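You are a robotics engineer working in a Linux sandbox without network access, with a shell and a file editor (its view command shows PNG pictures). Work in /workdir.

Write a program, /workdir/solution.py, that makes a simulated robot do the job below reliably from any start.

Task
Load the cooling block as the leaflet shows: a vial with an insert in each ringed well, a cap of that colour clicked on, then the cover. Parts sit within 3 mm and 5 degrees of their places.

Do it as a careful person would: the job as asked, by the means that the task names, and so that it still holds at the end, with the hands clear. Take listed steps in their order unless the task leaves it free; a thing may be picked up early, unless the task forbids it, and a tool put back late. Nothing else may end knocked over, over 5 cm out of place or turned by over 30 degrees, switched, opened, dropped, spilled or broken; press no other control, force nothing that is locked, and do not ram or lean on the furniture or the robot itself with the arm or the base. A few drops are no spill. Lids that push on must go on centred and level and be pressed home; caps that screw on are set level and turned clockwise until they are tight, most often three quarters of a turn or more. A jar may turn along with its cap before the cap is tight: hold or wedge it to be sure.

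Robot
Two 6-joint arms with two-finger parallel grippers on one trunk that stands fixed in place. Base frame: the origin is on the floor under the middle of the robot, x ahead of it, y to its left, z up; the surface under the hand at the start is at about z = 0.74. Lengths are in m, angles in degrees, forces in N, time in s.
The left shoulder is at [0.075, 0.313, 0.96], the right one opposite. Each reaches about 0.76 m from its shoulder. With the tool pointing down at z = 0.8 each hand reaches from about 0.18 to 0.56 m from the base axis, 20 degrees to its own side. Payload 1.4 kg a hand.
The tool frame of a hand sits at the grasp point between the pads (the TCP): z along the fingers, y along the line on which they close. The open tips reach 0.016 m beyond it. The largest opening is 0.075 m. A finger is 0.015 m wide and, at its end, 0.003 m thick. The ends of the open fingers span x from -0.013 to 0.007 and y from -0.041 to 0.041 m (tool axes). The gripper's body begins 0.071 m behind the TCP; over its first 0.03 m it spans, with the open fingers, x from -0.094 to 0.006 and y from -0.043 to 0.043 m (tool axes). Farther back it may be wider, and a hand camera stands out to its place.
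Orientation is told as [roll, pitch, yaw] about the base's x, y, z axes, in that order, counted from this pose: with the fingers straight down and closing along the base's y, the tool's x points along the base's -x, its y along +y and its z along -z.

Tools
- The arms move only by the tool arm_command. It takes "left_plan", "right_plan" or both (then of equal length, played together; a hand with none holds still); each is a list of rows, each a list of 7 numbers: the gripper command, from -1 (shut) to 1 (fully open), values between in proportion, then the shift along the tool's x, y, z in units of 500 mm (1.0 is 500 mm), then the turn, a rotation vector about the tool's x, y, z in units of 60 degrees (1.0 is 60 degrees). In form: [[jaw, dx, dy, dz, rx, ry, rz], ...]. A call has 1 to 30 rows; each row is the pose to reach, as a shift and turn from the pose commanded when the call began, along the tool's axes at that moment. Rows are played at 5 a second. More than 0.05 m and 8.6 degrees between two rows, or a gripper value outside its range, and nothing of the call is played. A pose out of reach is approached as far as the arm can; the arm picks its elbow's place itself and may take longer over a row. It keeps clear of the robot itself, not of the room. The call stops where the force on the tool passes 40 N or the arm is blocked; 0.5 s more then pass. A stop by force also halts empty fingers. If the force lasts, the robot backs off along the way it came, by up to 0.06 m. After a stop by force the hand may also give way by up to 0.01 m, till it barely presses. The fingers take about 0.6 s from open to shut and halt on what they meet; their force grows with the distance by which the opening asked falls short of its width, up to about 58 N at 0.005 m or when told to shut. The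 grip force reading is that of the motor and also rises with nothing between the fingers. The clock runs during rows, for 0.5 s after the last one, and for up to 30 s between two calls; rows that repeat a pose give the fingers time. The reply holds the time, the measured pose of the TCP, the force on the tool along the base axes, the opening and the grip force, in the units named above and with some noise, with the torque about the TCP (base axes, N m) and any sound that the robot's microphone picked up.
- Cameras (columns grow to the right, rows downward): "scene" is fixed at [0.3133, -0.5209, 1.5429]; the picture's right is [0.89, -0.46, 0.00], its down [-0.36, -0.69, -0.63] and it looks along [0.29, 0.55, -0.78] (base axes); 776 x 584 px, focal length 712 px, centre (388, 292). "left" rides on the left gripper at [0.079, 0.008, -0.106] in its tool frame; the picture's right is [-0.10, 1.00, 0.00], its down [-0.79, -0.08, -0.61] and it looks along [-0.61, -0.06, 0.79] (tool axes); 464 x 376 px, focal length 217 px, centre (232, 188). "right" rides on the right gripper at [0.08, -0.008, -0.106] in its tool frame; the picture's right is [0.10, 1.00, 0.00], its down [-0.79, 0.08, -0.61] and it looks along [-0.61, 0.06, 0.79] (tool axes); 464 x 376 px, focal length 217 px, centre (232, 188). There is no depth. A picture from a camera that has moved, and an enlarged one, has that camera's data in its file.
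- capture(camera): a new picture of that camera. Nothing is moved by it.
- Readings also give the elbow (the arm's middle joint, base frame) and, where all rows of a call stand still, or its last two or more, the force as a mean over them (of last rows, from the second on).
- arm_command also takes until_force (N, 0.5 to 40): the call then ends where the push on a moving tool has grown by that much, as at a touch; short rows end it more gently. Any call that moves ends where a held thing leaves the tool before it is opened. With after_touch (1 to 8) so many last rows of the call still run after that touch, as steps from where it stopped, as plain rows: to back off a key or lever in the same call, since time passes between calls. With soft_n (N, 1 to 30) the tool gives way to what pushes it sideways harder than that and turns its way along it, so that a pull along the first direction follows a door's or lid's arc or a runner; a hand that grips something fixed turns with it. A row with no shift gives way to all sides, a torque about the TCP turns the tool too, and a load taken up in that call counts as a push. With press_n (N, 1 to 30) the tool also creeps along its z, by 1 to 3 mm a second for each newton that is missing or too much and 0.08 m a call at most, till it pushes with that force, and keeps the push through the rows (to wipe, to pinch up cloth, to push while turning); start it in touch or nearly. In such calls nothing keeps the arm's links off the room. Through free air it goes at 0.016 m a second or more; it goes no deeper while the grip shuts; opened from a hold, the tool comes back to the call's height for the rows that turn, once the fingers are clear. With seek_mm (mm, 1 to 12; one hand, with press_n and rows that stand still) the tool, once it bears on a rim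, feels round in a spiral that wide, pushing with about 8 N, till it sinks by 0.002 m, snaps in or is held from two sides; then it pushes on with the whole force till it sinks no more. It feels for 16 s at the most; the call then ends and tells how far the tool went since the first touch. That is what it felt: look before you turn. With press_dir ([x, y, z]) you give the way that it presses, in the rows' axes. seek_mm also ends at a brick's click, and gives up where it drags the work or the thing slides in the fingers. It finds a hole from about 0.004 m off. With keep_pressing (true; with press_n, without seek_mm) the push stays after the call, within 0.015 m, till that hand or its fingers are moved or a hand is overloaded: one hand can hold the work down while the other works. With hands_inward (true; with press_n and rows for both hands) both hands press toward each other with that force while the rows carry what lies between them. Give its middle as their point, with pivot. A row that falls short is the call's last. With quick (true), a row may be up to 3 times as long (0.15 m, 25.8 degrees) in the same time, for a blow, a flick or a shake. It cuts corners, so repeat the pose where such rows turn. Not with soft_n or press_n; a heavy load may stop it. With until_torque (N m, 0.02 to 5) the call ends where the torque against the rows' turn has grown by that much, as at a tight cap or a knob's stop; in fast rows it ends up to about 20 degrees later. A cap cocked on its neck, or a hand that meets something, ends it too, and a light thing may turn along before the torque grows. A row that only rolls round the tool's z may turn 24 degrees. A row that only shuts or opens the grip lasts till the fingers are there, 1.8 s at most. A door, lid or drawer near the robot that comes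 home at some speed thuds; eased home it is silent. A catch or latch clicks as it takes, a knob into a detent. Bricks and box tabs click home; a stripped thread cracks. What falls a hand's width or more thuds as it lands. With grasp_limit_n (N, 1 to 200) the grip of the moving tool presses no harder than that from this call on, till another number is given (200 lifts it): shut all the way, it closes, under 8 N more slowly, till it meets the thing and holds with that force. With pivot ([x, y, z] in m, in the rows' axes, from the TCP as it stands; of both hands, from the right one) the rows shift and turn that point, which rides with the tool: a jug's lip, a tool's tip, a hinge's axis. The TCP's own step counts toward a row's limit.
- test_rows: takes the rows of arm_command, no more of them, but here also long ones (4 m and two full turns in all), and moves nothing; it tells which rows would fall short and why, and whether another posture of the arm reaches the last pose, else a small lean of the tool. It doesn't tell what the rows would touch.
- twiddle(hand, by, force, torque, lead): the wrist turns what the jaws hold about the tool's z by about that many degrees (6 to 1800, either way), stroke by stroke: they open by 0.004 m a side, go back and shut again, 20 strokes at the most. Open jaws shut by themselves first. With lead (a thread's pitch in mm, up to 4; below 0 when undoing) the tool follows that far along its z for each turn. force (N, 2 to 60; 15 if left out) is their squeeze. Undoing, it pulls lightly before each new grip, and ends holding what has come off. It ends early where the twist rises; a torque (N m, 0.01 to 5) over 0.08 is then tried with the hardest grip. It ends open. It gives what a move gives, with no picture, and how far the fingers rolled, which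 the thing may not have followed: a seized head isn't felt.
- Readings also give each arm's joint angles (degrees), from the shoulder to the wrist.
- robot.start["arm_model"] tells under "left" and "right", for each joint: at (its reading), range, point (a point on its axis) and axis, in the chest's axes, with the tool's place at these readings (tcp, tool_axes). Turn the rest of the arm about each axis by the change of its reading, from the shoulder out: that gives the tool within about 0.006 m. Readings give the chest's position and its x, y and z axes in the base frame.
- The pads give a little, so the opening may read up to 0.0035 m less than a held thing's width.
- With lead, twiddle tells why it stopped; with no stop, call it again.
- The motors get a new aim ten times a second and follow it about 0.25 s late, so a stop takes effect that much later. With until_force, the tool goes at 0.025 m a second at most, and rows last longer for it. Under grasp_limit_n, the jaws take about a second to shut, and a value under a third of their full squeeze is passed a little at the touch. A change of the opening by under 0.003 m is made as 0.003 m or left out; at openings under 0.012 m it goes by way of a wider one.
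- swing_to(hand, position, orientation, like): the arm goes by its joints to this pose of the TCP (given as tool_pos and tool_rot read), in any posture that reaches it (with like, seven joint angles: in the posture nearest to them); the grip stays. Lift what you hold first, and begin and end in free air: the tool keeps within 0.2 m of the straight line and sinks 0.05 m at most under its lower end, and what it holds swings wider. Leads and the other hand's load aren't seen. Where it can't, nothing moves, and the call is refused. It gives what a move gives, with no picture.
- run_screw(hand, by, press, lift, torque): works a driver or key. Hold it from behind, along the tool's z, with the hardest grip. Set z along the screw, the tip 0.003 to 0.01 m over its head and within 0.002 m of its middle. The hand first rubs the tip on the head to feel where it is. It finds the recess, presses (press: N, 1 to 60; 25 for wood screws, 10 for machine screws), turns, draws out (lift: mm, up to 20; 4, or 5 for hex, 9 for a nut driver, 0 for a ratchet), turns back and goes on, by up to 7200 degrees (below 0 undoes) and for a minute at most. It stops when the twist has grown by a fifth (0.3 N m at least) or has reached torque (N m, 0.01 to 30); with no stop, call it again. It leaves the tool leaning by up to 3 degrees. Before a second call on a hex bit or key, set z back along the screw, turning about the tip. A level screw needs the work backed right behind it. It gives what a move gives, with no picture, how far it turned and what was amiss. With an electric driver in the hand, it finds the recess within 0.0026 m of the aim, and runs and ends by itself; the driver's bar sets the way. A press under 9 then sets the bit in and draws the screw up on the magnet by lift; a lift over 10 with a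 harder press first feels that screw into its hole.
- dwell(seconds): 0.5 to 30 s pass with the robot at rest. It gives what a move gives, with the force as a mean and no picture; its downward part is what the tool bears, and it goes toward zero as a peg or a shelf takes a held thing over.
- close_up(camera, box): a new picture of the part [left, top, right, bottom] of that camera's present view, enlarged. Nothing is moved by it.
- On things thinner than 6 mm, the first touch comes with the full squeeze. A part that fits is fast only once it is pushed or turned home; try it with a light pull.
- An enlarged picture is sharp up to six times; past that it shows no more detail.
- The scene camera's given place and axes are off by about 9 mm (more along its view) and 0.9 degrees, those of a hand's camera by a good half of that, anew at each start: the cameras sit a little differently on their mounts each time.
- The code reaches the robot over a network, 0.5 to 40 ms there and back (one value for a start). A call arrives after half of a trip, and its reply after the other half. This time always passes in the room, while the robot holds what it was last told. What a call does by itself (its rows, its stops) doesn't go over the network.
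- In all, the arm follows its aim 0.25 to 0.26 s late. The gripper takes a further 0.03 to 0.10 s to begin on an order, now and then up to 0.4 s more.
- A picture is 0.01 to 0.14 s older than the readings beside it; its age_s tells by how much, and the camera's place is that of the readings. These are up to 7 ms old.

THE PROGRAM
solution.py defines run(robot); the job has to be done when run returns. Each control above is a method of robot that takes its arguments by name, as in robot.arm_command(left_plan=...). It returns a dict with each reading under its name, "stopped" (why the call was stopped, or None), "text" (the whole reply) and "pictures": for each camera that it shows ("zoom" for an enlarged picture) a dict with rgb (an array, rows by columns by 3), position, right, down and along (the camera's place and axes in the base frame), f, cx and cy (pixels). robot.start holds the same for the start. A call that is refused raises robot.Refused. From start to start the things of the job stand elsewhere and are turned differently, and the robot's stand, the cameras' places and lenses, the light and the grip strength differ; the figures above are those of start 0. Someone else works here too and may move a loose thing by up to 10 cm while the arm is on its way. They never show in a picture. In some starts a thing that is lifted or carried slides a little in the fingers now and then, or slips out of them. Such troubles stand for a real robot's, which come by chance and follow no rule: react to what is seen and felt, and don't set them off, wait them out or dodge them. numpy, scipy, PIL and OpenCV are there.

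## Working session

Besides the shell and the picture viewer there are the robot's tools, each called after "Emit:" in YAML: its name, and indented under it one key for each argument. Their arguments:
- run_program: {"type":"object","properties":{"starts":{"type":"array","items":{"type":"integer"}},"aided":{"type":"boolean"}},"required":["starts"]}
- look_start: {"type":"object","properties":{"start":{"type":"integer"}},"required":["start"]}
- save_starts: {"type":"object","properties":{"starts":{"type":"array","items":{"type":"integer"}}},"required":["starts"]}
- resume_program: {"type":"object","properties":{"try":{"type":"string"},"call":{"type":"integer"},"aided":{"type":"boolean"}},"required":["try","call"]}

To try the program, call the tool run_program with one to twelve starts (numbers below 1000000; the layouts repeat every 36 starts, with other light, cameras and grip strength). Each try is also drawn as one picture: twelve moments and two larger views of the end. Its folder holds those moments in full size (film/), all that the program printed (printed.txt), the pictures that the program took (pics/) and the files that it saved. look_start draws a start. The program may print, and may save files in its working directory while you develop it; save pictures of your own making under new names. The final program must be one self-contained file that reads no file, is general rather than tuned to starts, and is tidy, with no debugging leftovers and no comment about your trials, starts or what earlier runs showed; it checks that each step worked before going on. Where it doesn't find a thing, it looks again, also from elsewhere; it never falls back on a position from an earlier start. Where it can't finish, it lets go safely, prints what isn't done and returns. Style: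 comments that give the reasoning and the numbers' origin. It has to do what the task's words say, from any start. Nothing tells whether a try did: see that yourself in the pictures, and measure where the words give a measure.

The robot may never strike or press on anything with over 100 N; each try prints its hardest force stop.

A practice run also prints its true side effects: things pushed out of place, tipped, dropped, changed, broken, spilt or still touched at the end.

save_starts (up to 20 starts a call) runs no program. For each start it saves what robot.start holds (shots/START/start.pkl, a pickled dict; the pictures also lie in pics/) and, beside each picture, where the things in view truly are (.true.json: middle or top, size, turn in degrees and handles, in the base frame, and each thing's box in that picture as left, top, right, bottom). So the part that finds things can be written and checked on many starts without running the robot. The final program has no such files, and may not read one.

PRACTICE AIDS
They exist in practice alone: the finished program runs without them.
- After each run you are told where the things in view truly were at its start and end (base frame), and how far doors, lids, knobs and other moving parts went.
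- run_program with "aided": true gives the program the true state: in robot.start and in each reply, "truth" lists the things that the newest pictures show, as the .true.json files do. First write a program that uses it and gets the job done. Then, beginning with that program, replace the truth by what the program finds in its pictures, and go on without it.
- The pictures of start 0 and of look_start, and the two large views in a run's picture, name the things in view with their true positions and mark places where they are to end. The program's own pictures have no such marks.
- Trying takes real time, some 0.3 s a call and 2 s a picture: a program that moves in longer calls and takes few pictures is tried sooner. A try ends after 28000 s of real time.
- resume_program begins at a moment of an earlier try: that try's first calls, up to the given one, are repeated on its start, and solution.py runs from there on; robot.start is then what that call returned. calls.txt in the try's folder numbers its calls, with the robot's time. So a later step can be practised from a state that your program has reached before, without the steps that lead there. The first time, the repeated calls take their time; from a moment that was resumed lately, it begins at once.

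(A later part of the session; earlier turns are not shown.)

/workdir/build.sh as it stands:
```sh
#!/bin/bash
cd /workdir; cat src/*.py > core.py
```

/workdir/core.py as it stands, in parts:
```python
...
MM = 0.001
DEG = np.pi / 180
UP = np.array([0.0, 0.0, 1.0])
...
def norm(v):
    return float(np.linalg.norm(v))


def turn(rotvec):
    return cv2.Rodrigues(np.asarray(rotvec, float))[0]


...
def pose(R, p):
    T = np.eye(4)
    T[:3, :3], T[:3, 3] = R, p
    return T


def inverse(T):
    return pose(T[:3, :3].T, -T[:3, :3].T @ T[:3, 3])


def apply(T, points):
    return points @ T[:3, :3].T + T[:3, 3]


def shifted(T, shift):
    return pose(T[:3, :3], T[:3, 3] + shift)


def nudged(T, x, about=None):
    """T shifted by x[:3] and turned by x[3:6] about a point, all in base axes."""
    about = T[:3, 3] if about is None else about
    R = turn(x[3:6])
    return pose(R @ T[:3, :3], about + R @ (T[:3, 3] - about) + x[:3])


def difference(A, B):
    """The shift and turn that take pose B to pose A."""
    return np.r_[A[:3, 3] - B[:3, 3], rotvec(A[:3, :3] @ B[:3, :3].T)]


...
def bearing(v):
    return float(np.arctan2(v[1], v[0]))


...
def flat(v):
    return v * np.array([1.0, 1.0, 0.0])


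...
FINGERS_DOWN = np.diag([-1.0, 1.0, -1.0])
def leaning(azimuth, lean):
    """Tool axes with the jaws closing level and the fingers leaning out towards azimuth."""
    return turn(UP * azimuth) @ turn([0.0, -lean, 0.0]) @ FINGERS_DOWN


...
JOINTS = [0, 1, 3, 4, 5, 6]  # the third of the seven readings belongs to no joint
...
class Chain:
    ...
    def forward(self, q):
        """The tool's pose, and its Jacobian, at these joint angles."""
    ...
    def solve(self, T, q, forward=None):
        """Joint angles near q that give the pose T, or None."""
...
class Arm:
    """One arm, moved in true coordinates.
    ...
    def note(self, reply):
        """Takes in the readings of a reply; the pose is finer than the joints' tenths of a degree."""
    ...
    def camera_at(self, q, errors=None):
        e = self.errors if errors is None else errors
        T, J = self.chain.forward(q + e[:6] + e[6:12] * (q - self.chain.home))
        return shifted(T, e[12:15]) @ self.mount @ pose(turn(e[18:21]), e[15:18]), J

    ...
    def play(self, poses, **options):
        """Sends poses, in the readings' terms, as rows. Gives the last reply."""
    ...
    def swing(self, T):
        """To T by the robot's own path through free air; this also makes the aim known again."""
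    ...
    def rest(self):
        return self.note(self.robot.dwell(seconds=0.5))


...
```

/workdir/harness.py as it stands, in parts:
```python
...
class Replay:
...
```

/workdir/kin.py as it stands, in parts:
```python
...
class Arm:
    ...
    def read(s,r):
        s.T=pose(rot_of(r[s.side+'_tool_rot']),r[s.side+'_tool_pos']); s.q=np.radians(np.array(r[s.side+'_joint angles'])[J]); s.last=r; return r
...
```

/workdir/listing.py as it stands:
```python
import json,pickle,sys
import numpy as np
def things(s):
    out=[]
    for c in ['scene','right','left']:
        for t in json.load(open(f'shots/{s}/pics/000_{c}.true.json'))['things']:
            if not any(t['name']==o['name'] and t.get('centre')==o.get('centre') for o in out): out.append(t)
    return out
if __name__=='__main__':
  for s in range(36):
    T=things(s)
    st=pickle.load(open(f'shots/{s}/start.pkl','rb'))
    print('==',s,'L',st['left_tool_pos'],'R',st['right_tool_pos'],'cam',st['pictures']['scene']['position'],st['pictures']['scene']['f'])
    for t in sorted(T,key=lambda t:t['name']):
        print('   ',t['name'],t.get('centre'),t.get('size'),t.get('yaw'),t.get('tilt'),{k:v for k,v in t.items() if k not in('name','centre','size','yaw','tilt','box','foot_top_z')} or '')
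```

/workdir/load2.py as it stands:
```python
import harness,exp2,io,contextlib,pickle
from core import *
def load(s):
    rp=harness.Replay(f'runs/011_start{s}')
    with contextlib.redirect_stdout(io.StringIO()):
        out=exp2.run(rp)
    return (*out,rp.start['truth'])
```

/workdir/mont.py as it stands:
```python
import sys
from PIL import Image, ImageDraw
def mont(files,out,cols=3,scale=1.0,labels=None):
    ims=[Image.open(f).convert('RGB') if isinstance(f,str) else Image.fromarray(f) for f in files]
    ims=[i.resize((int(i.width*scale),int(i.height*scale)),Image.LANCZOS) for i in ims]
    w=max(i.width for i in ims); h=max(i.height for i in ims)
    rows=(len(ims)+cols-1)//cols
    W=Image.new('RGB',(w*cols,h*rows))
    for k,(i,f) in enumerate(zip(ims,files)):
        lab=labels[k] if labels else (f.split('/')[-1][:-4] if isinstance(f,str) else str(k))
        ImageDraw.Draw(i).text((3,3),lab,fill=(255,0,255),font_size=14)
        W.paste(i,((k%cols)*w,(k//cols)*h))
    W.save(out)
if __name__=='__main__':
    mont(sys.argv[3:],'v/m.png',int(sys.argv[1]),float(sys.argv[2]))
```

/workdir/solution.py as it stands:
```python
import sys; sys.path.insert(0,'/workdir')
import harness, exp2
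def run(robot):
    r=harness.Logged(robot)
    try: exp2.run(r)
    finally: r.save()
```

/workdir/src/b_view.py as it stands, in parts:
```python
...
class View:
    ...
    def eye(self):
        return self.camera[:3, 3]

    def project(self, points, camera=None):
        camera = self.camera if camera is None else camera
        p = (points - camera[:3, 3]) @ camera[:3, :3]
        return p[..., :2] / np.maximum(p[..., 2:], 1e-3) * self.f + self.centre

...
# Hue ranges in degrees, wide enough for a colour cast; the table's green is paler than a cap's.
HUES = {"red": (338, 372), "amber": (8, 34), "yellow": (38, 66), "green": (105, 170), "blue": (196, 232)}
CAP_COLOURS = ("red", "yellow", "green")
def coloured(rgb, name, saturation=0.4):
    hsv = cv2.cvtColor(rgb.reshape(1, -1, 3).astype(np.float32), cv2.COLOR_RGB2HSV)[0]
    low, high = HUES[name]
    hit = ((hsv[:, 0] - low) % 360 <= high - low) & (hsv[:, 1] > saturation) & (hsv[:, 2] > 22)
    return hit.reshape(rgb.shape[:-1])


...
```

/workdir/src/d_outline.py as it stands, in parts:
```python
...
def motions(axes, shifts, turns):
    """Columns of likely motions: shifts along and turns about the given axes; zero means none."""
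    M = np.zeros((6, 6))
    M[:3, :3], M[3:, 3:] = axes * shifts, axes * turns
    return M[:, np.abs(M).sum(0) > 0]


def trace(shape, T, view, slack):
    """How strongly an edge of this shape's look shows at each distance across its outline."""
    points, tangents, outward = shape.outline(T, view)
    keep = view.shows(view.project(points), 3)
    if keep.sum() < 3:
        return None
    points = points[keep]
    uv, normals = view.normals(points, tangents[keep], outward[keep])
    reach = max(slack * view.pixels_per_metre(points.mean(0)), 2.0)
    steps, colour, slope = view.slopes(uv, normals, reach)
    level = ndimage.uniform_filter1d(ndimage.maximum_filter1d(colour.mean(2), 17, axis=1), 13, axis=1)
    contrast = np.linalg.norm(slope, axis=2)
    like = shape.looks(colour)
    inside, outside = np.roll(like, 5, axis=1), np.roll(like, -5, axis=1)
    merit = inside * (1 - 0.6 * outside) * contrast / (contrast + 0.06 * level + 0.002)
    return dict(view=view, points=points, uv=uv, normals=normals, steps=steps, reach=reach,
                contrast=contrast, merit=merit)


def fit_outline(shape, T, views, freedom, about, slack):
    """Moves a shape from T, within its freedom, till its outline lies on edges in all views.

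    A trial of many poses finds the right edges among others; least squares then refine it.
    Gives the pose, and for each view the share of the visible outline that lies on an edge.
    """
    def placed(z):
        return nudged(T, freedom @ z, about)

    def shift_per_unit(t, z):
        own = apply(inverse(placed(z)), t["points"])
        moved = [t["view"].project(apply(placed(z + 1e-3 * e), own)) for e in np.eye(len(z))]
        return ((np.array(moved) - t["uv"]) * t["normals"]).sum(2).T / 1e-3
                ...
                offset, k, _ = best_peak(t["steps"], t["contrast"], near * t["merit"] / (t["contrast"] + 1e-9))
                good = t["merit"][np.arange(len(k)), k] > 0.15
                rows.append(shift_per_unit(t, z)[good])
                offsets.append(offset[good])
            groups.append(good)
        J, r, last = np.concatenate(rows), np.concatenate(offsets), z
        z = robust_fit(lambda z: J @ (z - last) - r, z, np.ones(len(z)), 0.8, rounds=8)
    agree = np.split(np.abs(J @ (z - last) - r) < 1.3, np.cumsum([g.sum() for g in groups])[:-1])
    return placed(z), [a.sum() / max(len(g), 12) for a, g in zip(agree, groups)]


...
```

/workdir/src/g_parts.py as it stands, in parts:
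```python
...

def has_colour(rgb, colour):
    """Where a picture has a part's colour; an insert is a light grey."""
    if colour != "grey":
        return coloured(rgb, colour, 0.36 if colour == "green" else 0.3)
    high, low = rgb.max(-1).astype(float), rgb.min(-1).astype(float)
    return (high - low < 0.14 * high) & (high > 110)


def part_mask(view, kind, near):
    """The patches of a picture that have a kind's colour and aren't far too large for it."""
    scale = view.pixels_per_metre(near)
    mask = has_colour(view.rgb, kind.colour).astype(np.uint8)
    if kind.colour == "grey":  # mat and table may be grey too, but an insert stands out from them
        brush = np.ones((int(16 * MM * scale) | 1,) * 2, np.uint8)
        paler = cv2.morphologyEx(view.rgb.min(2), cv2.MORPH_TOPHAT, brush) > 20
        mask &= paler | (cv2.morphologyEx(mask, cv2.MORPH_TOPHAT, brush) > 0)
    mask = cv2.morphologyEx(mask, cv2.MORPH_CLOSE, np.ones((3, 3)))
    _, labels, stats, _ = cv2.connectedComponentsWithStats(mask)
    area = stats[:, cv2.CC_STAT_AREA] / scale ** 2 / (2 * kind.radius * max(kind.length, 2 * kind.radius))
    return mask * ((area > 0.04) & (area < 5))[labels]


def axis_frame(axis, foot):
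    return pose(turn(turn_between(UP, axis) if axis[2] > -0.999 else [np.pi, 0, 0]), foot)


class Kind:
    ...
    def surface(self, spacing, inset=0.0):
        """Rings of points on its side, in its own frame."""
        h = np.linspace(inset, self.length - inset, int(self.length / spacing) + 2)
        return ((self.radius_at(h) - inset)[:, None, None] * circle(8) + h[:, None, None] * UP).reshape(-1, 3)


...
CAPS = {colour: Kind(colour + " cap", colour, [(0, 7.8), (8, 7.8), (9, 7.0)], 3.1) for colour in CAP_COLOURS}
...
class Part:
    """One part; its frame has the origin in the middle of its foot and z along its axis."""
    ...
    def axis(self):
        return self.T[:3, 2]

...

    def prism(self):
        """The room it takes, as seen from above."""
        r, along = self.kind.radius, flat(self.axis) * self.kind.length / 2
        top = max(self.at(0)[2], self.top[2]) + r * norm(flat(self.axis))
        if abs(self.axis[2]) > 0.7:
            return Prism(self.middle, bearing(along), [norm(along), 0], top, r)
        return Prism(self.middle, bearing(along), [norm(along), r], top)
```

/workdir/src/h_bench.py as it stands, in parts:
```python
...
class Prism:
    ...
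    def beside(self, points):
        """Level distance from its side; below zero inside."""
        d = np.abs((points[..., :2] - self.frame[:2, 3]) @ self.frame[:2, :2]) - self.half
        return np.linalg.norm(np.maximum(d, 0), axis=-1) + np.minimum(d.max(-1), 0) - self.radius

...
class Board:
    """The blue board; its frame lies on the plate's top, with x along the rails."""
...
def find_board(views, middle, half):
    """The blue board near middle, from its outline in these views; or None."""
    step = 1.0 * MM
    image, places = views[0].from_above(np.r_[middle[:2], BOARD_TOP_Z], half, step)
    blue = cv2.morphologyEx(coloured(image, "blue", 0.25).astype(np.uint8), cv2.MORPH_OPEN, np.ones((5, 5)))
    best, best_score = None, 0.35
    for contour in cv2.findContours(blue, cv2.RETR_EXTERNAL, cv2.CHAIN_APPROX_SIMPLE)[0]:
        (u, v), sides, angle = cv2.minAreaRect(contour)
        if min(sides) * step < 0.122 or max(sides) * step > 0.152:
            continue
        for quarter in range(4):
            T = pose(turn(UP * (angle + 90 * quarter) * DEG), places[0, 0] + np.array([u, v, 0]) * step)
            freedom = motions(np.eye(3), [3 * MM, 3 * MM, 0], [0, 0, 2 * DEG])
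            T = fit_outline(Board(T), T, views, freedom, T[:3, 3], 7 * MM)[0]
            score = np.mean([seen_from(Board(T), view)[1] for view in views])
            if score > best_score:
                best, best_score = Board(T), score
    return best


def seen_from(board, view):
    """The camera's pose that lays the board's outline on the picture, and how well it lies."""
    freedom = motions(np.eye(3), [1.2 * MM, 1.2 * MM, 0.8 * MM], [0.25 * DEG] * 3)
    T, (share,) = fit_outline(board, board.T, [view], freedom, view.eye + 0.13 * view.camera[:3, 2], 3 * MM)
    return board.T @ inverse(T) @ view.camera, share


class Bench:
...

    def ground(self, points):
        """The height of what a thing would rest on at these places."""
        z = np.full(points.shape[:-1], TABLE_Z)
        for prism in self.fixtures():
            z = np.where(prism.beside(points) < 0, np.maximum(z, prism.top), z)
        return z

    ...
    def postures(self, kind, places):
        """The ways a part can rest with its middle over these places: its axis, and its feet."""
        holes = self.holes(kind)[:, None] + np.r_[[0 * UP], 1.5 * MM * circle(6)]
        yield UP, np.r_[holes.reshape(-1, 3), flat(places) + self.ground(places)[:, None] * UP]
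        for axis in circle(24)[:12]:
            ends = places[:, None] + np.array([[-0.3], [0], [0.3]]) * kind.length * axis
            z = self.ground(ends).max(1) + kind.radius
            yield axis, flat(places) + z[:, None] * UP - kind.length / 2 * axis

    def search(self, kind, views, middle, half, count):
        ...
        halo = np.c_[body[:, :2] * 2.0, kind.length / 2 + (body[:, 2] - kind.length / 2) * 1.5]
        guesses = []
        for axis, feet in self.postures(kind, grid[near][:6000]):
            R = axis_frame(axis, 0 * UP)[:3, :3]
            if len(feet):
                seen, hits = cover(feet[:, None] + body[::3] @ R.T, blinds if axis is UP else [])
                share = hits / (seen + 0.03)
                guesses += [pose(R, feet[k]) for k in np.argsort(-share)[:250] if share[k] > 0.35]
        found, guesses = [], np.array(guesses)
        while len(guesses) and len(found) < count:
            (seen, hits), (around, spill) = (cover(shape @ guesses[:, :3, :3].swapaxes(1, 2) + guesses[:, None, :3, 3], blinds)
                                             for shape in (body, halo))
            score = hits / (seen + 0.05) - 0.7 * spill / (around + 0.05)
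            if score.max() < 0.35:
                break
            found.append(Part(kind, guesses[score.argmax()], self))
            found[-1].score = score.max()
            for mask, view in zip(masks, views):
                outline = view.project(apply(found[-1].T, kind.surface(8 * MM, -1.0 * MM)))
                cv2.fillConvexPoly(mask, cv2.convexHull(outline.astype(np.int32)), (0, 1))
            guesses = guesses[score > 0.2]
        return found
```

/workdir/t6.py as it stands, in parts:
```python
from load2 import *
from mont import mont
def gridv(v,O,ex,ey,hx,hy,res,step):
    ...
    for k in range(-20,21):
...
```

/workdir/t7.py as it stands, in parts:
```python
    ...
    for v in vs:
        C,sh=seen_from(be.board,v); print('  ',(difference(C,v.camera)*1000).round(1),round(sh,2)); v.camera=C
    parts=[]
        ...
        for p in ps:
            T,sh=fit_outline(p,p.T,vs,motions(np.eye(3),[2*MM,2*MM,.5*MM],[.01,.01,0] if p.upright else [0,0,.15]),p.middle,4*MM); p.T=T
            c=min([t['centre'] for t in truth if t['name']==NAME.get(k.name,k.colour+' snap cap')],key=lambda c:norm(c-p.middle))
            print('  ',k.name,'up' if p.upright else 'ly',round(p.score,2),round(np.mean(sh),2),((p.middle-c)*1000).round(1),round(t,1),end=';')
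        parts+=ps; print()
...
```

View /workdir/v/m.png

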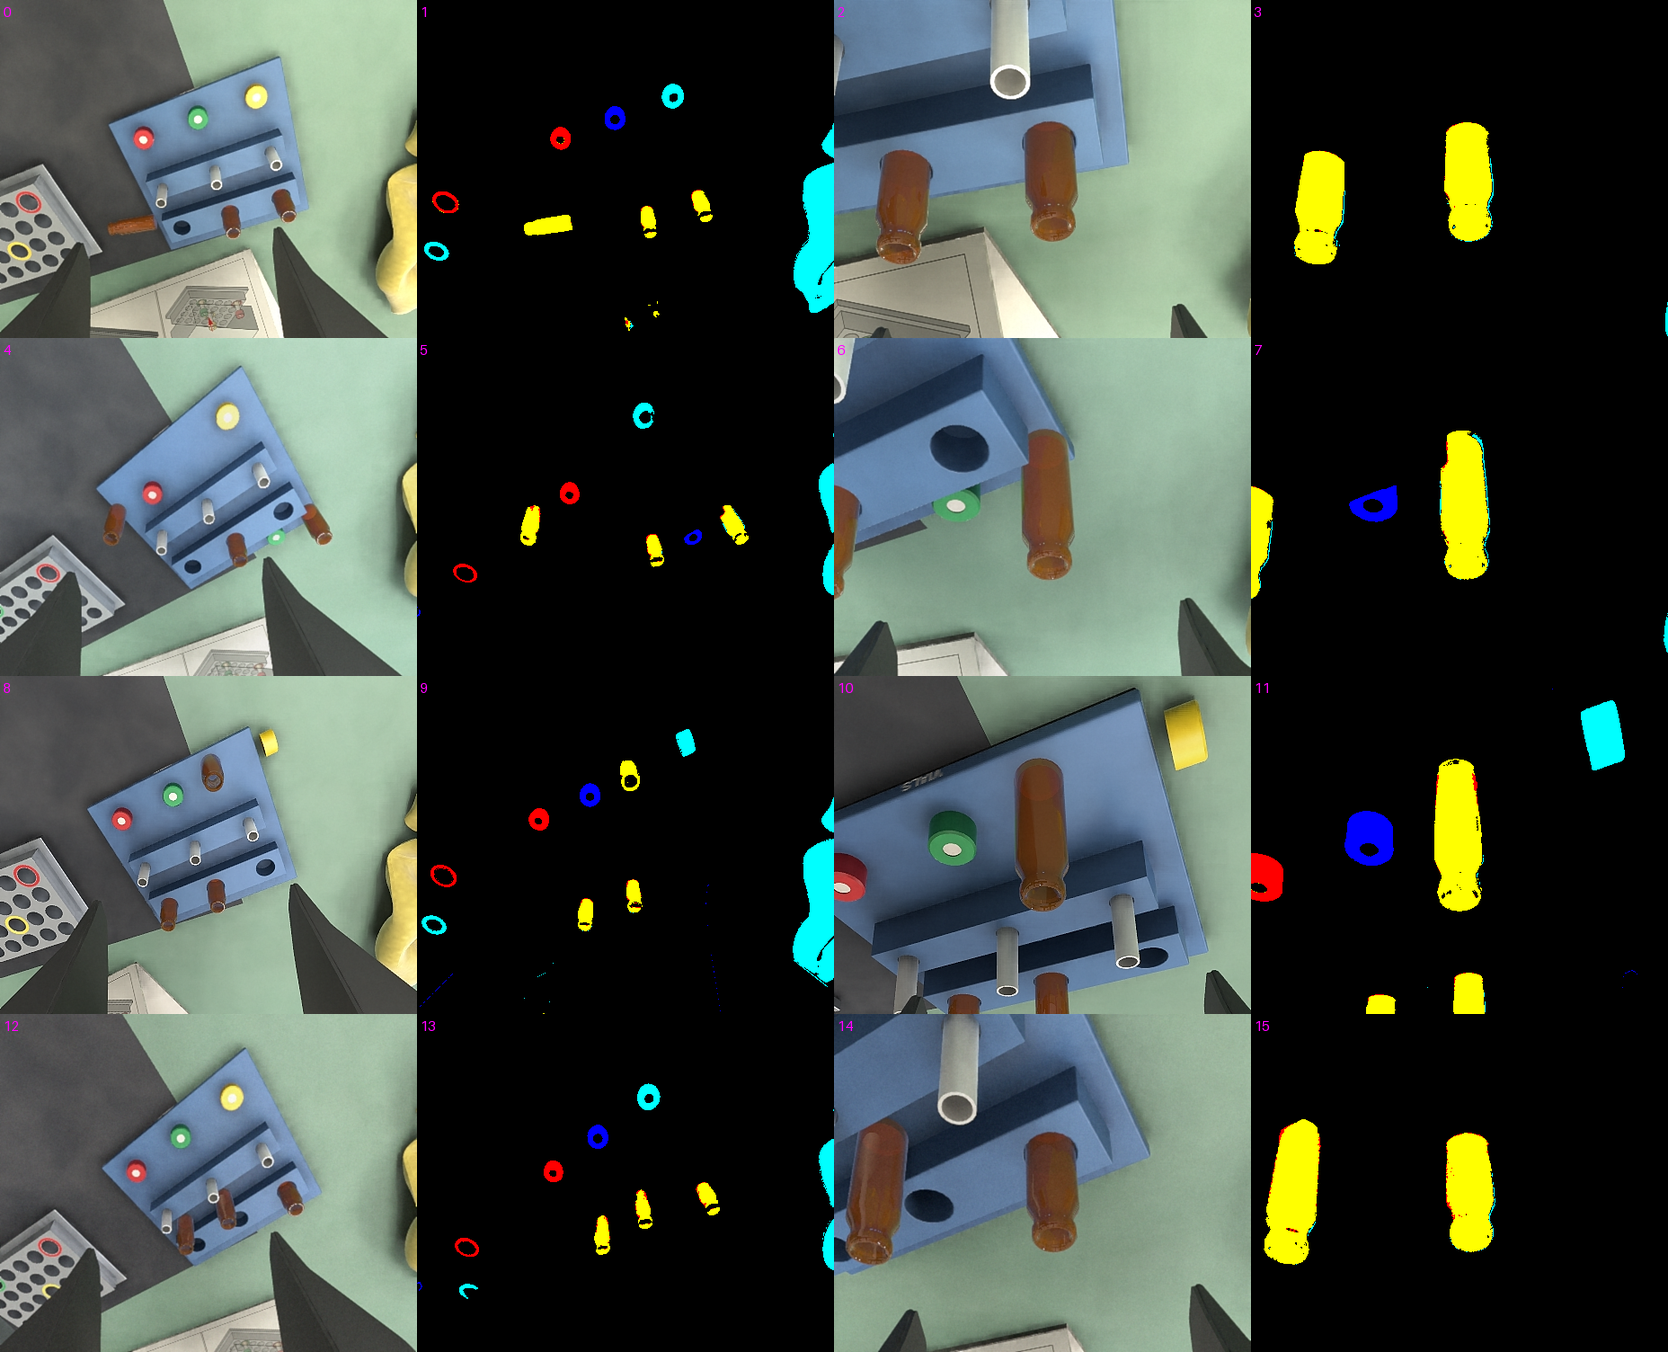

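```bash
cd /workdir; python - <<'E'
s=open('src/d_outline.py').read()
s=s.replace("inside, outside = np.roll(like, 5, axis=1), np.roll(like, -5, axis=1)","inside, outside = np.maximum(np.roll(like, 5, axis=1), np.roll(like, 9, axis=1)), np.roll(like, -5, axis=1)")
s=s.replace("""    Gives the pose, and for each view the share of the visible outline that lies on an edge.""","""    Gives the Fit.""")
s=s.replace("return placed(z), [a.sum() / max(len(g), 12) for a, g in zip(agree, groups)]","return Fit(placed(z), [a.sum() for a in agree], [len(g) for g in groups])")
s=s.replace("def trace(",'''class Fit:
    """A fitted pose, with the number of outline points in each view that lie on an edge, and that could."""

    def __init__(self, T, agree, visible):
        self.T, self.agree, self.visible = T, np.array(agree), np.array(visible)
        self.shares = self.agree / np.maximum(self.visible, 12)
        self.share = self.agree.sum() / max(self.visible.sum(), 12)
        self.evidence = (2 * self.agree - self.visible).sum()


def trace(''')
open('src/d_outline.py','w').write(s)
s=open('src/b_view.py').read()
s=s.replace('''"amber": (8, 34), "yellow": (38, 66),''','''"amber": (6, 36), "rose": (315, 366), "yellow": (38, 68),\n       ''')
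open('src/b_view.py','w').write(s)
s=open('src/g_parts.py').read()
i=s.index("def has_colour"); j=s.index("def part_mask")
s=s[:i]+'''def has_colour(rgb, colour):
    """Where a picture has a part's colour."""
    if colour == "grey":
        high, low = rgb.max(-1).astype(float), rgb.min(-1).astype(float)
        return (high - low < 0.14 * high) & (high > 110)
    if colour == "amber":  # glass mirrors the blue board towards its edges, which turns it a pale rose
        return coloured(rgb, "amber", 0.18) | (coloured(rgb, "rose", 0.1) & ~coloured(rgb, "rose", 0.45))
    return coloured(rgb, colour, {"red": 0.35, "yellow": 0.2, "green": 0.34}[colour])


'''+s[j:]
s=s.replace('''    def prism(self):''','''    def fit(self, views, loose=1.0):
        """Fits the part, as it rests on something, to these views."""
        if abs(self.axis[2]) > 0.7:
            freedom = motions(np.eye(3), np.array([2, 2, 0.5]) * MM * loose, [0.7 * DEG, 0.7 * DEG, 0])
        else:
            axes = turn(UP * bearing(self.axis))
            freedom = motions(axes, np.array([2, 2, 0.8]) * MM * loose, [0, 2 * DEG * loose, 7 * DEG])
        return fit_outline(self, self.T, views, freedom, self.middle, 4.5 * MM * loose)

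    def reversed(self):
        return Part(self.kind, axis_frame(-self.axis, self.top), self.bench)

    def prism(self):''')
open('src/g_parts.py','w').write(s)
s=open('src/h_bench.py').read()
s=s.replace("T = fit_outline(Board(T), T, views, freedom, T[:3, 3], 7 * MM)[0]","T = fit_outline(Board(T), T, views, freedom, T[:3, 3], 7 * MM).T")
s=s.replace('''    T, (share,) = fit_outline(board, board.T, [view], freedom, view.eye + 0.13 * view.camera[:3, 2], 3 * MM)
    return board.T @ inverse(T) @ view.camera, share''','''    fit = fit_outline(board, board.T, [view], freedom, view.eye + 0.13 * view.camera[:3, 2], 3 * MM)
    return board.T @ inverse(fit.T) @ view.camera, fit.share''')
s=s.replace('''    def ground(self, points):
        """The height of what a thing would rest on at these places."""''','''    def ground(self, points, radius=0.0):
        """The height of what a thing with a foot of this radius would rest on at these places."""''').replace("np.where(prism.beside(points) < 0, np.maximum(z","np.where(prism.beside(points) < radius, np.maximum(z")
s=s.replace("flat(places) + self.ground(places)[:, None] * UP]","flat(places) + self.ground(places, kind.radius / 2)[:, None] * UP]")
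s=s.replace('''            found.append(Part(kind, guesses[score.argmax()], self))
            found[-1].score = score.max()
            for mask, view in zip(masks, views):
                outline = view.project(apply(found[-1].T, kind.surface(8 * MM, -1.0 * MM)))
''','''            # The outline decides between standing and lying there, and which end is which.
            middles = guesses[:, :3, 3] + kind.length / 2 * guesses[:, :3, 2]
            rivals = (np.linalg.norm(middles - middles[score.argmax()], axis=1) < 12 * MM) & (score > score.max() - 0.35)
            standing = guesses[:, 2, 2] > 0.5
            parts = [Part(kind, guesses[group][score[group].argmax()], self)
                     for group in (rivals & standing, rivals & ~standing) if group.any()]
            parts += [part.reversed() for part in parts if not part.upright or kind in CAPS.values()]
            best = max((part.fit(views) for part in parts), key=lambda fit: fit.evidence)
            if best.share > 0.45:
                found.append(Part(kind, best.T, self))
                found[-1].score = (score.max(), best.share)
            guesses, score = guesses[~rivals], score[~rivals]
            for mask, view in zip(masks, views):
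                outline = view.project(apply(best.T, kind.surface(8 * MM, -1.0 * MM)))
''')
s=s.replace('''        found, guesses = [], np.array(guesses)
        while len(guesses) and len(found) < count:
''','''        found, guesses = [], np.array(guesses)
        for _ in range(count + 3):
            if not len(guesses) or len(found) == count:
                break
''')
open('src/h_bench.py','w').write(s)
s=open('t7.py').read()
i=s.index("            T,sh=fit_outline"); j=s.index("            c=min")
s=s[:i]+s[j:]
s=s.replace("'up' if p.upright else 'ly',round(p.score,2),round(np.mean(sh),2)","'up' if p.upright else p.axis.round(1),np.round(p.score,2)").replace("print('  ',(difference(C,v.camera)*1000).round(1),round(sh,2)); ","")
open('t7.py','w').write(s)
E
./build.sh; python t7.py
```

```text
37 board [-0.8  0.2] -0.4 0.78
   vial [0.3 1.  0. ] [0.73 0.55] [-2.7  1.3  0.4] 1.6;   vial up [0.72 0.95] [-0.6  0.4 -0.2] 1.6;   vial up [0.71 0.96] [-0.1  0.6 -0.2] 1.6;
   insert up [0.76 0.95] [-0.4  0.7  0.6] 0.3;   insert up [0.7  0.92] [-1.8  0.5  1. ] 0.3;   insert up [0.68 0.92] [-0.6  0.6  0.9] 0.3;
   red cap up [0.81 0.9 ] [-2.   0.6  0.3] 0.3;
   yellow cap up [0.85 0.96] [-0.6  0.5 -0.2] 0.3;
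   green cap up [0.88 0.88] [-0.9  0.5 -0.2] 0.3;
49 board [-1.   0.2] -0.0 0.71
   vial up [0.69 0.98] [-1.2  0.1  0.2] 1.4;   vial up [0.61 0.8 ] [-1.3  0.4  0.8] 1.4;   vial up [0.59 0.97] [-1.5  0.   0.4] 1.4;
   insert up [0.75 0.92] [-1.6  0.   1.2] 0.3;   insert up [0.71 0.93] [-1.5 -0.1  1.3] 0.3;   insert up [0.67 0.93] [-0.9 -0.1  1.2] 0.3;
   red cap up [0.85 0.89] [-1.2  0.4  0.1] 0.3;
   yellow cap up [0.94 0.86] [-1.3 -0.4  0.6] 0.5;   yellow cap [ 0.8 -0.6 -0.1] [0.37 0.49] [122.1 100.2  -1. ] 0.5;
   green cap up [0.72 0.97] [-1.4  0.   0.1] 0.2;
71 board [-1.5  0.5] -0.5 0.75
   vial up [0.76 0.95] [-1.9 -0.3  0.5] 1.0;   vial up [0.76 0.96] [-2.2 -0.   0.1] 1.0;   vial up [0.59 0.94] [-1.5  1.   1.1] 1.0;
   insert up [0.68 0.93] [-1.5 -0.1  1.4] 3.7;   insert up [0.63 0.94] [-2.   0.4  1.4] 3.7;   insert up [0.62 0.94] [-1.6  0.1  1.2] 3.7;   insert [1.  0.2 0. ] [0.36 0.63] [132.2 -65.1 -22.9] 3.7;
   red cap up [0.85 0.87] [-1.9  0.8  0.4] 0.3;
   yellow cap [-0.1  1.   0. ] [0.77 0.82] [-0.7  0.3 -0.1] 0.3;
   green cap up [0.85 0.84] [-1.6  0.6  0.3] 0.3;
47 board [-1.7  0.8] 0.1 0.67
   vial up [0.73 0.95] [-1.5  0.5  0.3] 1.2;   vial up [0.64 0.79] [-1.9  0.8  0.5] 1.2;   vial up [0.62 0.78] [-1.8  0.5  0.4] 1.2;
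   insert up [0.74 0.93] [-2.5  0.8  1.5] 0.3;   insert up [0.72 0.93] [-1.3  0.4  1.2] 0.3;   insert up [0.67 0.93] [-1.8  0.6  1.2] 0.3;
   red cap up [0.81 0.88] [-2.2  0.4  0.3] 0.3;
   yellow cap up [0.94 0.96] [-1.1  1.1  0.5] 0.5;   yellow cap [ 0.5 -0.9  0. ] [0.39 0.52] [117.5 102.   -1.2] 0.5;
   green cap up [0.85 0.86] [-1.7  0.2 -0. ] 0.3;
```

```bash
cd /workdir; sed -i 's/if score.max() < 0.35:/if score.max() < 0.45:/' src/h_bench.py; python - <<'E'
from listing import things
import numpy as np
rows=[]
for s in range(36):
    T={t['name']:t for t in things(s)}
    if 'vial set leaflet' in T and 'vial cooling block' in T:
        l=T['vial set leaflet']; b=T['vial cooling block']['centre']
        if len(rows)==0: print({k:v for k,v in l.items() if k!='box'})
        rows.append((s,round(l['centre'][0]-b[0],3),round(l['centre'][1]-b[1],3),l['yaw']))
print(rows)
print(set(t['name'] for s in range(36) for t in things(s)))
E
python - <<'E'
import sys; sys.path.insert(0,'/workdir')
from load2 import *
from t6 import gridv
from mont import mont
ims=[]
for s in (37,47):
    views,B,L,R,truth=load(s)
    v=[v for n,sd,v,w in views if n=='survey'][1]; v.camera=L.camera_at(v.q)[0]
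    ims.append(gridv(v,np.r_[B[0,3],B[1,3]+.15,.74],-np.array([0,1.,0]),np.array([1.,0,0]),.25,.25,.0008,.05))
from PIL import Image
ims.append(np.array(Image.open('runs/011_start37/pics/000_scene.png').convert('RGB')))
mont(ims,'v/m.png',3,.85)
E
```

```text
{'name': 'vial set leaflet', 'centre': [0.71, -0.087, 0.873], 'size': [0.42, 0.193, 0.265], 'yaw': -91.0, 'tilt': 0, 'foot_top_z': [0.74, 1.005]}
[(2, 0.22, -0.027, -91.0), (11, 0.25, -0.015, -94.0), (12, 0.236, 0.003, -93.0), (13, 0.228, -0.03, -96.0), (14, 0.262, -0.061, -88.0), (15, 0.246, 0.033, -89.0), (22, 0.216, 0.09, -96.0), (34, 0.235, -0.091, -89.0), (35, 0.249, -0.105, -78.0)]
{'red snap cap', 'clear block cover', 'amber vial', 'yellow snap cap', 'vial set leaflet', 'yellow duster', 'cover board', 'vial insert', 'vial board', 'vial cooling block', 'green snap cap'}
```

View /workdir/v/m.png

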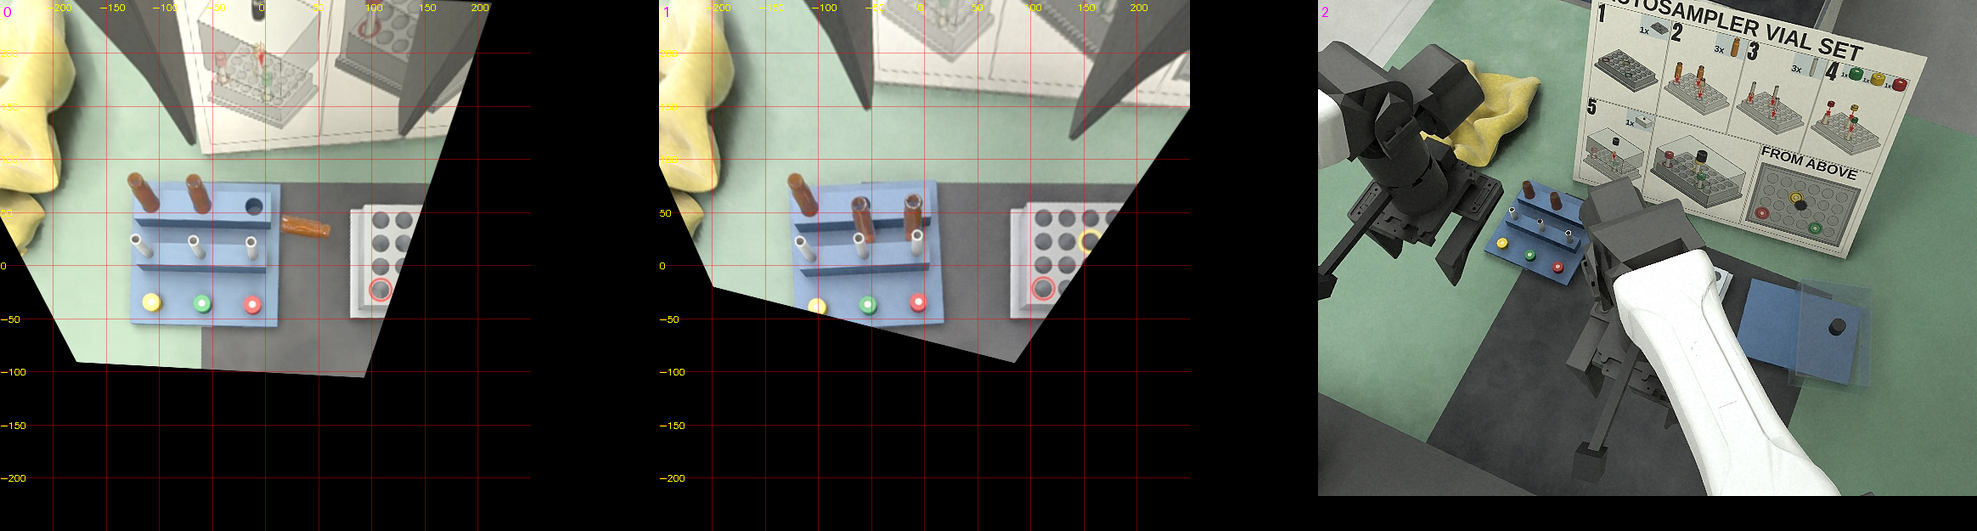

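```bash
cd /workdir; cat > t10.py <<'E'
from load2 import *
np.set_printoptions(precision=2,suppress=True,linewidth=150)
for s in (37,49,71):
    rp=harness.Replay(f'runs/011_start{s}'); L=Arm(rp,'left'); last=L.q; rows=[]
    for i,(n,kw,r) in enumerate(rp.log):
        if n=='swing_to' and kw['hand']=='left' and rp.log[i+1][0]=='dwell':
            L.note(r); q0=L.q; L.note(rp.log[i+1][2]); aim=np.radians(kw['like'])[JOINTS]
            rows.append((np.degrees(aim-L.q),np.degrees(aim-last),np.degrees(L.q-q0),difference(L.read,L.chain.forward(aim)[0])[:3]*1000)); last=L.q
    A=np.array([r[0] for r in rows]); D=np.array([r[1] for r in rows])
    print(s,'up ',np.array([np.median(A[D[:,j]>2,j]) for j in range(6)]),np.array([np.std(A[D[:,j]>2,j]) for j in range(6)]))
    print(s,'dn ',np.array([np.median(A[D[:,j]<-2,j]) for j in range(6)]),np.array([np.std(A[D[:,j]<-2,j]) for j in range(6)]))
    E=np.array([r[3] for r in rows]); print('  read-aim mm',E.mean(0),E.min(0),E.max(0),' late',np.abs([r[2] for r in rows]).max(0))
E
python t10.py
```

```text
37 up  [0.04 0.24 0.44 0.1  0.21 0.15] [0.1  0.14 0.29 0.17 0.18 0.1 ]
37 dn  [ 0.05 -0.46 -0.13 -0.02 -0.31 -0.21] [0.13 0.25 0.26 0.34 0.14 0.1 ]
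  read-aim mm [ 0.06  0.03 -0.1 ] [-0.82 -1.58 -5.01] [1.52 1.56 4.03]  late [0.67 0.22 0.45 0.26 0.15 0.24]
49 up  [-0.11  0.36  0.23  0.07  0.32  0.19] [0.17 0.17 0.24 0.14 0.16 0.06]
49 dn  [ 0.03 -0.49 -0.18 -0.21 -0.24 -0.27] [0.17 0.22 0.18 0.16 0.09 0.13]
  read-aim mm [-0.12  0.16 -0.71] [-2.37 -2.49 -5.73] [1.67 2.78 4.24]  late [0.74 0.32 0.53 0.24 0.22 0.27]
71 up  [0.06 0.36 0.21 0.06 0.2  0.16] [0.15 0.19 0.18 0.16 0.11 0.13]
71 dn  [ 0.11 -0.42 -0.14 -0.03 -0.41 -0.23] [0.18 0.14 0.23 0.15 0.14 0.13]
  read-aim mm [ 0.27  0.36 -0.11] [-1.78 -2.56 -3.76] [1.75 3.63 3.98]  late [0.49 0.32 0.52 0.46 0.28 0.22]
```

```bash
cd /workdir; cat > exp3.py <<'E'
from core import *
LAG=np.array([.22,.4,.27,.2,.27,.2])*DEG
def run(robot):
    L,R=Arm(robot,'left'),Arm(robot,'right')
    R.swing(pose(leaning(0,0),[0.36,-0.33,0.98]))
    T0=pose(leaning(-30*DEG,30*DEG),[0.48,0.0,0.87])
    rng=np.random.default_rng(1); out={}
    for name,k,ramp,hold in (('plain',0,2,1),('flip.6',.6,2,1),('flip.9',.9,2,1),('flip.6 slow',.6,5,2),('flip.6 jump',.6,1,1)):
        res=[]
        L.swing(T0); L.rest()
        for trial in range(8):
            T=shifted(L.tool,rng.normal(size=3)*1.5*MM); row=[]
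            for it in range(5):
                qt=L.chain.solve(T,L.q,L.tool_at); e=qt-L.q; aim=L.chain.solve(L.aim,L.q)
                s=np.sign(e); new=aim+e
                if k: new=np.where(np.abs(e)>.012*DEG,s*np.maximum(s*new,s*qt+k*LAG),aim)
                A=L.chain.forward(new)[0]; ch=difference(A,L.aim)
                L.play([nudged(L.aim,ch*(i+1)/ramp) for i in range(ramp)]+[A]*hold)
                d=difference(T,L.tool)*1000; row.append([np.hypot(*d[:2]),abs(d[2])])
            a=L.tool; L.rest(); row.append([norm(difference(a,L.tool)[:3])*1000,0])
            res.append(row)
        res=np.array(res); out[name]=res
        print(name,'lat',np.sqrt((res[:,:,0]**2).mean(0)).round(2),'z',np.sqrt((res[:,:,1]**2).mean(0)).round(2))
E
sed -i 's/exp2/exp3/g' solution.py
```

```text
(no output)
```

Emit:
run_program:
  starts: [38]

```text
start 38: the program ran to its end; ended at 302 s after 251 calls; force stops 0; side effects: none; picture: runs/012_start38/film.png
truly, at the start (base frame, m): amber vial middle [0.526, 0.185, 0.77], turned -90.0 degrees; vial insert middle [0.482, 0.185, 0.768], turned -90.0 degrees; amber vial middle [0.526, 0.14, 0.77], turned -90.0 degrees; vial insert middle [0.482, 0.14, 0.768], turned -90.0 degrees; amber vial middle [0.549, 0.09, 0.77], turned -107.0 degrees; vial insert middle [0.482, 0.095, 0.768], turned -90.0 degrees; clear block cover middle [0.5, -0.263, 0.783], turned -175.0 degrees; red snap cap middle [0.442, 0.095, 0.752], turned -90.0 degrees; yellow snap cap middle [0.442, 0.185, 0.752], turned -90.0 degrees; green snap cap middle [0.442, 0.14, 0.752], turned -90.0 degrees; vial cooling block middle [0.49, -0.06, 0.753], turned -90.0 degrees; cover board middle [0.48, -0.252, 0.744], turned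 -89.0 degrees; vial board middle [0.49, 0.14, 0.752], turned -90.0 degrees; vial set leaflet middle [0.71, -0.087, 0.873], turned -91.0 degrees; yellow duster middle [0.608, 0.346, 0.757], its own corners [[0.501, 0.416, 0.741], [0.505, 0.313, 0.741], [0.697, 0.337, 0.741], [0.648, 0.455, 0.741]], 33% lying open
truly, at the end (base frame, m): amber vial middle [0.526, 0.185, 0.77], turned -90.0 degrees; vial insert middle [0.482, 0.185, 0.768], turned -90.0 degrees; amber vial middle [0.526, 0.14, 0.77], turned -90.0 degrees; vial insert middle [0.482, 0.14, 0.768], turned -90.0 degrees; amber vial middle [0.549, 0.09, 0.77], turned -107.0 degrees; vial insert middle [0.482, 0.095, 0.768], turned -90.0 degrees; clear block cover middle [0.5, -0.263, 0.783], turned -175.0 degrees; red snap cap middle [0.442, 0.095, 0.752], turned -90.0 degrees; yellow snap cap middle [0.442, 0.185, 0.752], turned -90.0 degrees; green snap cap middle [0.442, 0.14, 0.752], turned -90.0 degrees; vial cooling block middle [0.49, -0.06, 0.753], turned -90.0 degrees; vial board middle [0.49, 0.14, 0.752], turned -90.0 degrees; vial set leaflet middle [0.71, -0.087, 0.873], turned -91.0 degrees; cover board middle [0.48, -0.252, 0.744], turned -89.0 degrees; yellow duster middle [0.608, 0.346, 0.757], its own corners [[0.501, 0.416, 0.741], [0.505, 0.313, 0.741], [0.697, 0.337, 0.741], [0.648, 0.455, 0.741]], 33% lying open
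plain lat [1.11 0.94 1.15 1.17 0.61 0.12] z [0.97 0.7  1.52 1.58 0.78 0.  ]
flip.6 lat [1.42 1.88 1.01 1.51 1.33 0.09] z [2.39 1.44 1.26 1.48 1.87 0.  ]
flip.9 lat [1.22 1.4  1.18 2.01 2.02 0.12] z [1.82 0.73 1.22 1.67 1.36 0.  ]
flip.6 slow lat [1.45 0.79 1.5  1.27 1.33 0.09] z [1.31 0.92 1.99 1.91 1.67 0.  ]
flip.6 jump lat [1.7  1.56 1.5  1.2  0.99 0.07] z [1.74 1.45 1.67 1.27 1.07 0.  ]
```

```bash
cd /workdir; cat > t11.py <<'E'
import harness,sys
from core import *
np.set_printoptions(precision=2,suppress=True,linewidth=170,floatmode='fixed',sign=' ')
rp=harness.Replay('runs/012_start38'); L=Arm(rp,'left'); k=0
for i,(n,kw,r) in enumerate(rp.log[:int(sys.argv[2])]):
    if n=='swing_to':
        if kw['hand']!='left': continue
        aim=pose(Rotation.from_euler('xyz',kw['orientation'],degrees=True).as_matrix()@FINGERS_DOWN,kw['position']); L.note(r); qa=L.chain.solve(aim,L.q); continue
    q0=L.q; L.note(r); qa0=qa
    if n=='arm_command':
        row=np.array(kw['left_plan'][-1]); aim=aim@pose(turn(row[4:]*60*DEG),row[1:4]*.5); qa=L.chain.solve(aim,L.q)
    if i>=int(sys.argv[1]): print(i,n[:3],'daim',np.degrees(qa-qa0),'dq',np.degrees(L.q-q0),'lag',np.degrees(qa-L.q))
print(r['text'])
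E
python t11.py 2 33
```

```text
2 dwe daim [ 0.00  0.00  0.00  0.00  0.00  0.00] dq [-0.06 -0.01 -0.33  0.05  0.10 -0.06] lag [ 0.08 -0.14 -0.17 -0.27  0.15 -0.22]
3 arm daim [-0.16 -0.10  0.06  0.04 -0.08 -0.14] dq [ 0.02 -0.03 -0.10 -0.07  0.03  0.01] lag [-0.10 -0.22 -0.02 -0.17  0.04 -0.37]
4 arm daim [-0.18 -0.07  0.16  0.11 -0.11 -0.15] dq [-0.24 -0.03  0.11 -0.08 -0.12 -0.21] lag [-0.04 -0.26  0.03  0.03  0.05 -0.31]
5 arm daim [ 0.06 -0.04  0.05  0.19  0.01  0.06] dq [ 0.10 -0.11  0.29 -0.08  0.04  0.09] lag [-0.09 -0.19 -0.21  0.30  0.02 -0.34]
6 arm daim [-0.04  0.07 -0.24  0.27 -0.03 -0.03] dq [-0.13  0.09 -0.17  0.17 -0.02 -0.19] lag [-0.00 -0.21 -0.28  0.40  0.01 -0.18]
7 arm daim [ 0.08 -0.02 -0.08  0.10 -0.01  0.16] dq [ 0.05 -0.02  0.03 -0.01  0.02  0.04] lag [ 0.03 -0.22 -0.39  0.50 -0.02 -0.07]
8 dwe daim [ 0.00  0.00  0.00  0.00  0.00  0.00] dq [-0.01  0.01 -0.05  0.03 -0.00 -0.01] lag [ 0.04 -0.23 -0.34  0.47 -0.02 -0.06]
9 arm daim [ 0.01 -0.59  0.85 -0.25  0.00  0.00] dq [ 0.05 -0.24  0.39 -0.15 -0.02 -0.04] lag [-0.01 -0.58  0.12  0.37  0.01 -0.01]
10 arm daim [-0.04 -0.35  0.46 -0.11  0.03  0.05] dq [ 0.01 -0.39  0.45 -0.06  0.00  0.01] lag [-0.06 -0.54  0.13  0.32  0.03  0.03]
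11 arm daim [-0.05  0.04  0.02 -0.05  0.02  0.04] dq [-0.08 -0.13  0.23  0.00  0.00  0.03] lag [-0.03 -0.38 -0.08  0.26  0.05  0.05]
12 arm daim [ 0.02  0.16 -0.21 -0.05  0.02  0.02] dq [ 0.06  0.07 -0.21  0.14 -0.02 -0.03] lag [-0.07 -0.29 -0.08  0.07  0.09  0.10]
13 arm daim [-0.04  0.10 -0.00 -0.19  0.04  0.05] dq [-0.06  0.00 -0.00 -0.00 -0.03 -0.05] lag [-0.05 -0.20 -0.08 -0.11  0.16  0.20]
14 dwe daim [ 0.00  0.00  0.00  0.00  0.00  0.00] dq [-0.00 -0.01 -0.01  0.02 -0.00 -0.00] lag [-0.05 -0.19 -0.07 -0.13  0.16  0.20]
15 arm daim [-0.03 -0.30  0.39 -0.08 -0.01 -0.03] dq [-0.03 -0.13  0.24 -0.11  0.03  0.06] lag [-0.05 -0.37  0.08 -0.10  0.11  0.12]
16 arm daim [-0.00 -0.17  0.14  0.03 -0.05 -0.09] dq [ 0.03  0.03  0.02  0.05 -0.04 -0.05] lag [-0.08 -0.57  0.20 -0.13  0.10  0.08]
17 arm daim [-0.03 -0.20  0.12 -0.02 -0.01 -0.03] dq [-0.02 -0.14  0.10 -0.06 -0.00 -0.03] lag [-0.09 -0.63  0.23 -0.09  0.10  0.07]
18 arm daim [-0.01 -0.06  0.03  0.04 -0.00 -0.01] dq [-0.13 -0.05 -0.02  0.07  0.03 -0.12] lag [ 0.04 -0.65  0.27 -0.12  0.06  0.18]
19 arm daim [ 0.12 -0.02  0.04 -0.03 -0.04  0.11] dq [ 0.11 -0.11  0.12 -0.11  0.06  0.09] lag [ 0.05 -0.56  0.19 -0.04 -0.04  0.20]
20 dwe daim [ 0.00  0.00  0.00  0.00  0.00  0.00] dq [ 0.00 -0.01 -0.03  0.04  0.00  0.00] lag [ 0.05 -0.54  0.22 -0.08 -0.04  0.20]
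21 arm daim [-0.04  0.03 -0.24  0.21 -0.02 -0.03] dq [ 0.06  0.03 -0.09  0.16  0.02  0.06] lag [-0.05 -0.55  0.07 -0.03 -0.08  0.11]
22 arm daim [-0.10 -0.00 -0.15  0.05 -0.04 -0.09] dq [-0.01 -0.15  0.08 -0.02  0.01 -0.01] lag [-0.14 -0.40 -0.16  0.05 -0.12  0.03]
23 arm daim [-0.09  0.15 -0.23  0.08 -0.04 -0.08] dq [-0.14 -0.00 -0.37  0.37 -0.07 -0.12] lag [-0.09 -0.25 -0.02 -0.24 -0.10  0.07]
24 arm daim [ 0.05  0.15  0.14 -0.29  0.02  0.04] dq [-0.03 -0.05  0.16 -0.31 -0.05  0.05] lag [-0.00 -0.05 -0.03 -0.22 -0.03  0.07]
25 arm daim [ 0.08  0.20 -0.01  0.02  0.07 -0.00] dq [ 0.07  0.05  0.39 -0.43  0.04  0.06] lag [ 0.01  0.10 -0.43  0.23  0.01  0.00]
26 dwe daim [ 0.00  0.00  0.00  0.00  0.00  0.00] dq [ 0.00  0.00  0.00  0.00  0.00  0.00] lag [ 0.01  0.10 -0.43  0.23  0.01  0.00]
27 arm daim [ 0.10 -0.13  0.39 -0.25  0.05  0.09] dq [ 0.04  0.06 -0.06  0.00  0.07 -0.05] lag [ 0.07 -0.09  0.01 -0.03 -0.01  0.14]
28 arm daim [ 0.06 -0.19  0.45 -0.26 -0.02  0.14] dq [ 0.12 -0.05  0.22 -0.08 -0.10  0.02] lag [ 0.02 -0.23  0.24 -0.21  0.07  0.26]
29 arm daim [-0.06 -0.14  0.23 -0.18  0.08  0.12] dq [-0.06 -0.03  0.29 -0.06  0.00  0.05] lag [ 0.02 -0.34  0.18 -0.33  0.15  0.34]
30 arm daim [ 0.00 -0.11 -0.06 -0.12  0.08  0.07] dq [ 0.01 -0.16  0.20 -0.14  0.11  0.35] lag [ 0.01 -0.30 -0.08 -0.32  0.12  0.06]
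31 arm daim [-0.01  0.04 -0.26  0.01 -0.03 -0.28] dq [-0.04  0.00 -0.07 -0.04 -0.01 -0.04] lag [ 0.04 -0.26 -0.27 -0.26  0.09 -0.18]
32 dwe daim [ 0.00  0.00  0.00  0.00  0.00  0.00] dq [-0.00 -0.01 -0.01  0.02 -0.00 -0.00] lag [ 0.04 -0.25 -0.26 -0.28  0.09 -0.18]
clock: 36.6
left_tool_pos: [0.475, 0.0064, 0.8692]
left_tool_rot: [-0.2, -29.5, -29.5]
left_contact_force: [-0.1, 0.4, -0.1]
left_mean force: [-0.27, 0.17, -0.42]
left_ft_torque: [0.01, 0.01, -0.01]
left_width: 0.0751
left_finger_force: 0.0
left_joint angles: [35.7, 38.8, 0.0, 80.1, 31.7, 92.9, 5.5]
left_elbow: [0.2101, 0.1921, 1.166]
right_tool_pos: [0.3602, -0.3315, 0.9796]
right_tool_rot: [-0.5, 0.1, -0.1]
right_contact_force: [-0.2, 0.2, 0.1]
right_mean force: [-0.38, -0.13, -0.21]
right_ft_torque: [-0.01, -0.02, 0.0]
right_width: 0.0751
right_finger_force: 0.0
right_joint angles: [-5.0, 16.2, 0.0, 86.2, 77.7, 90.5, -4.9]
right_elbow: [0.1529, -0.3078, 1.2139]
chest position: [0.0, -0.0001, 0.96]
chest axes: [[1.0, 0.0, 0.0], [0.0, 1.0, 0.0], [0.0, 0.0, 1.0]]
```

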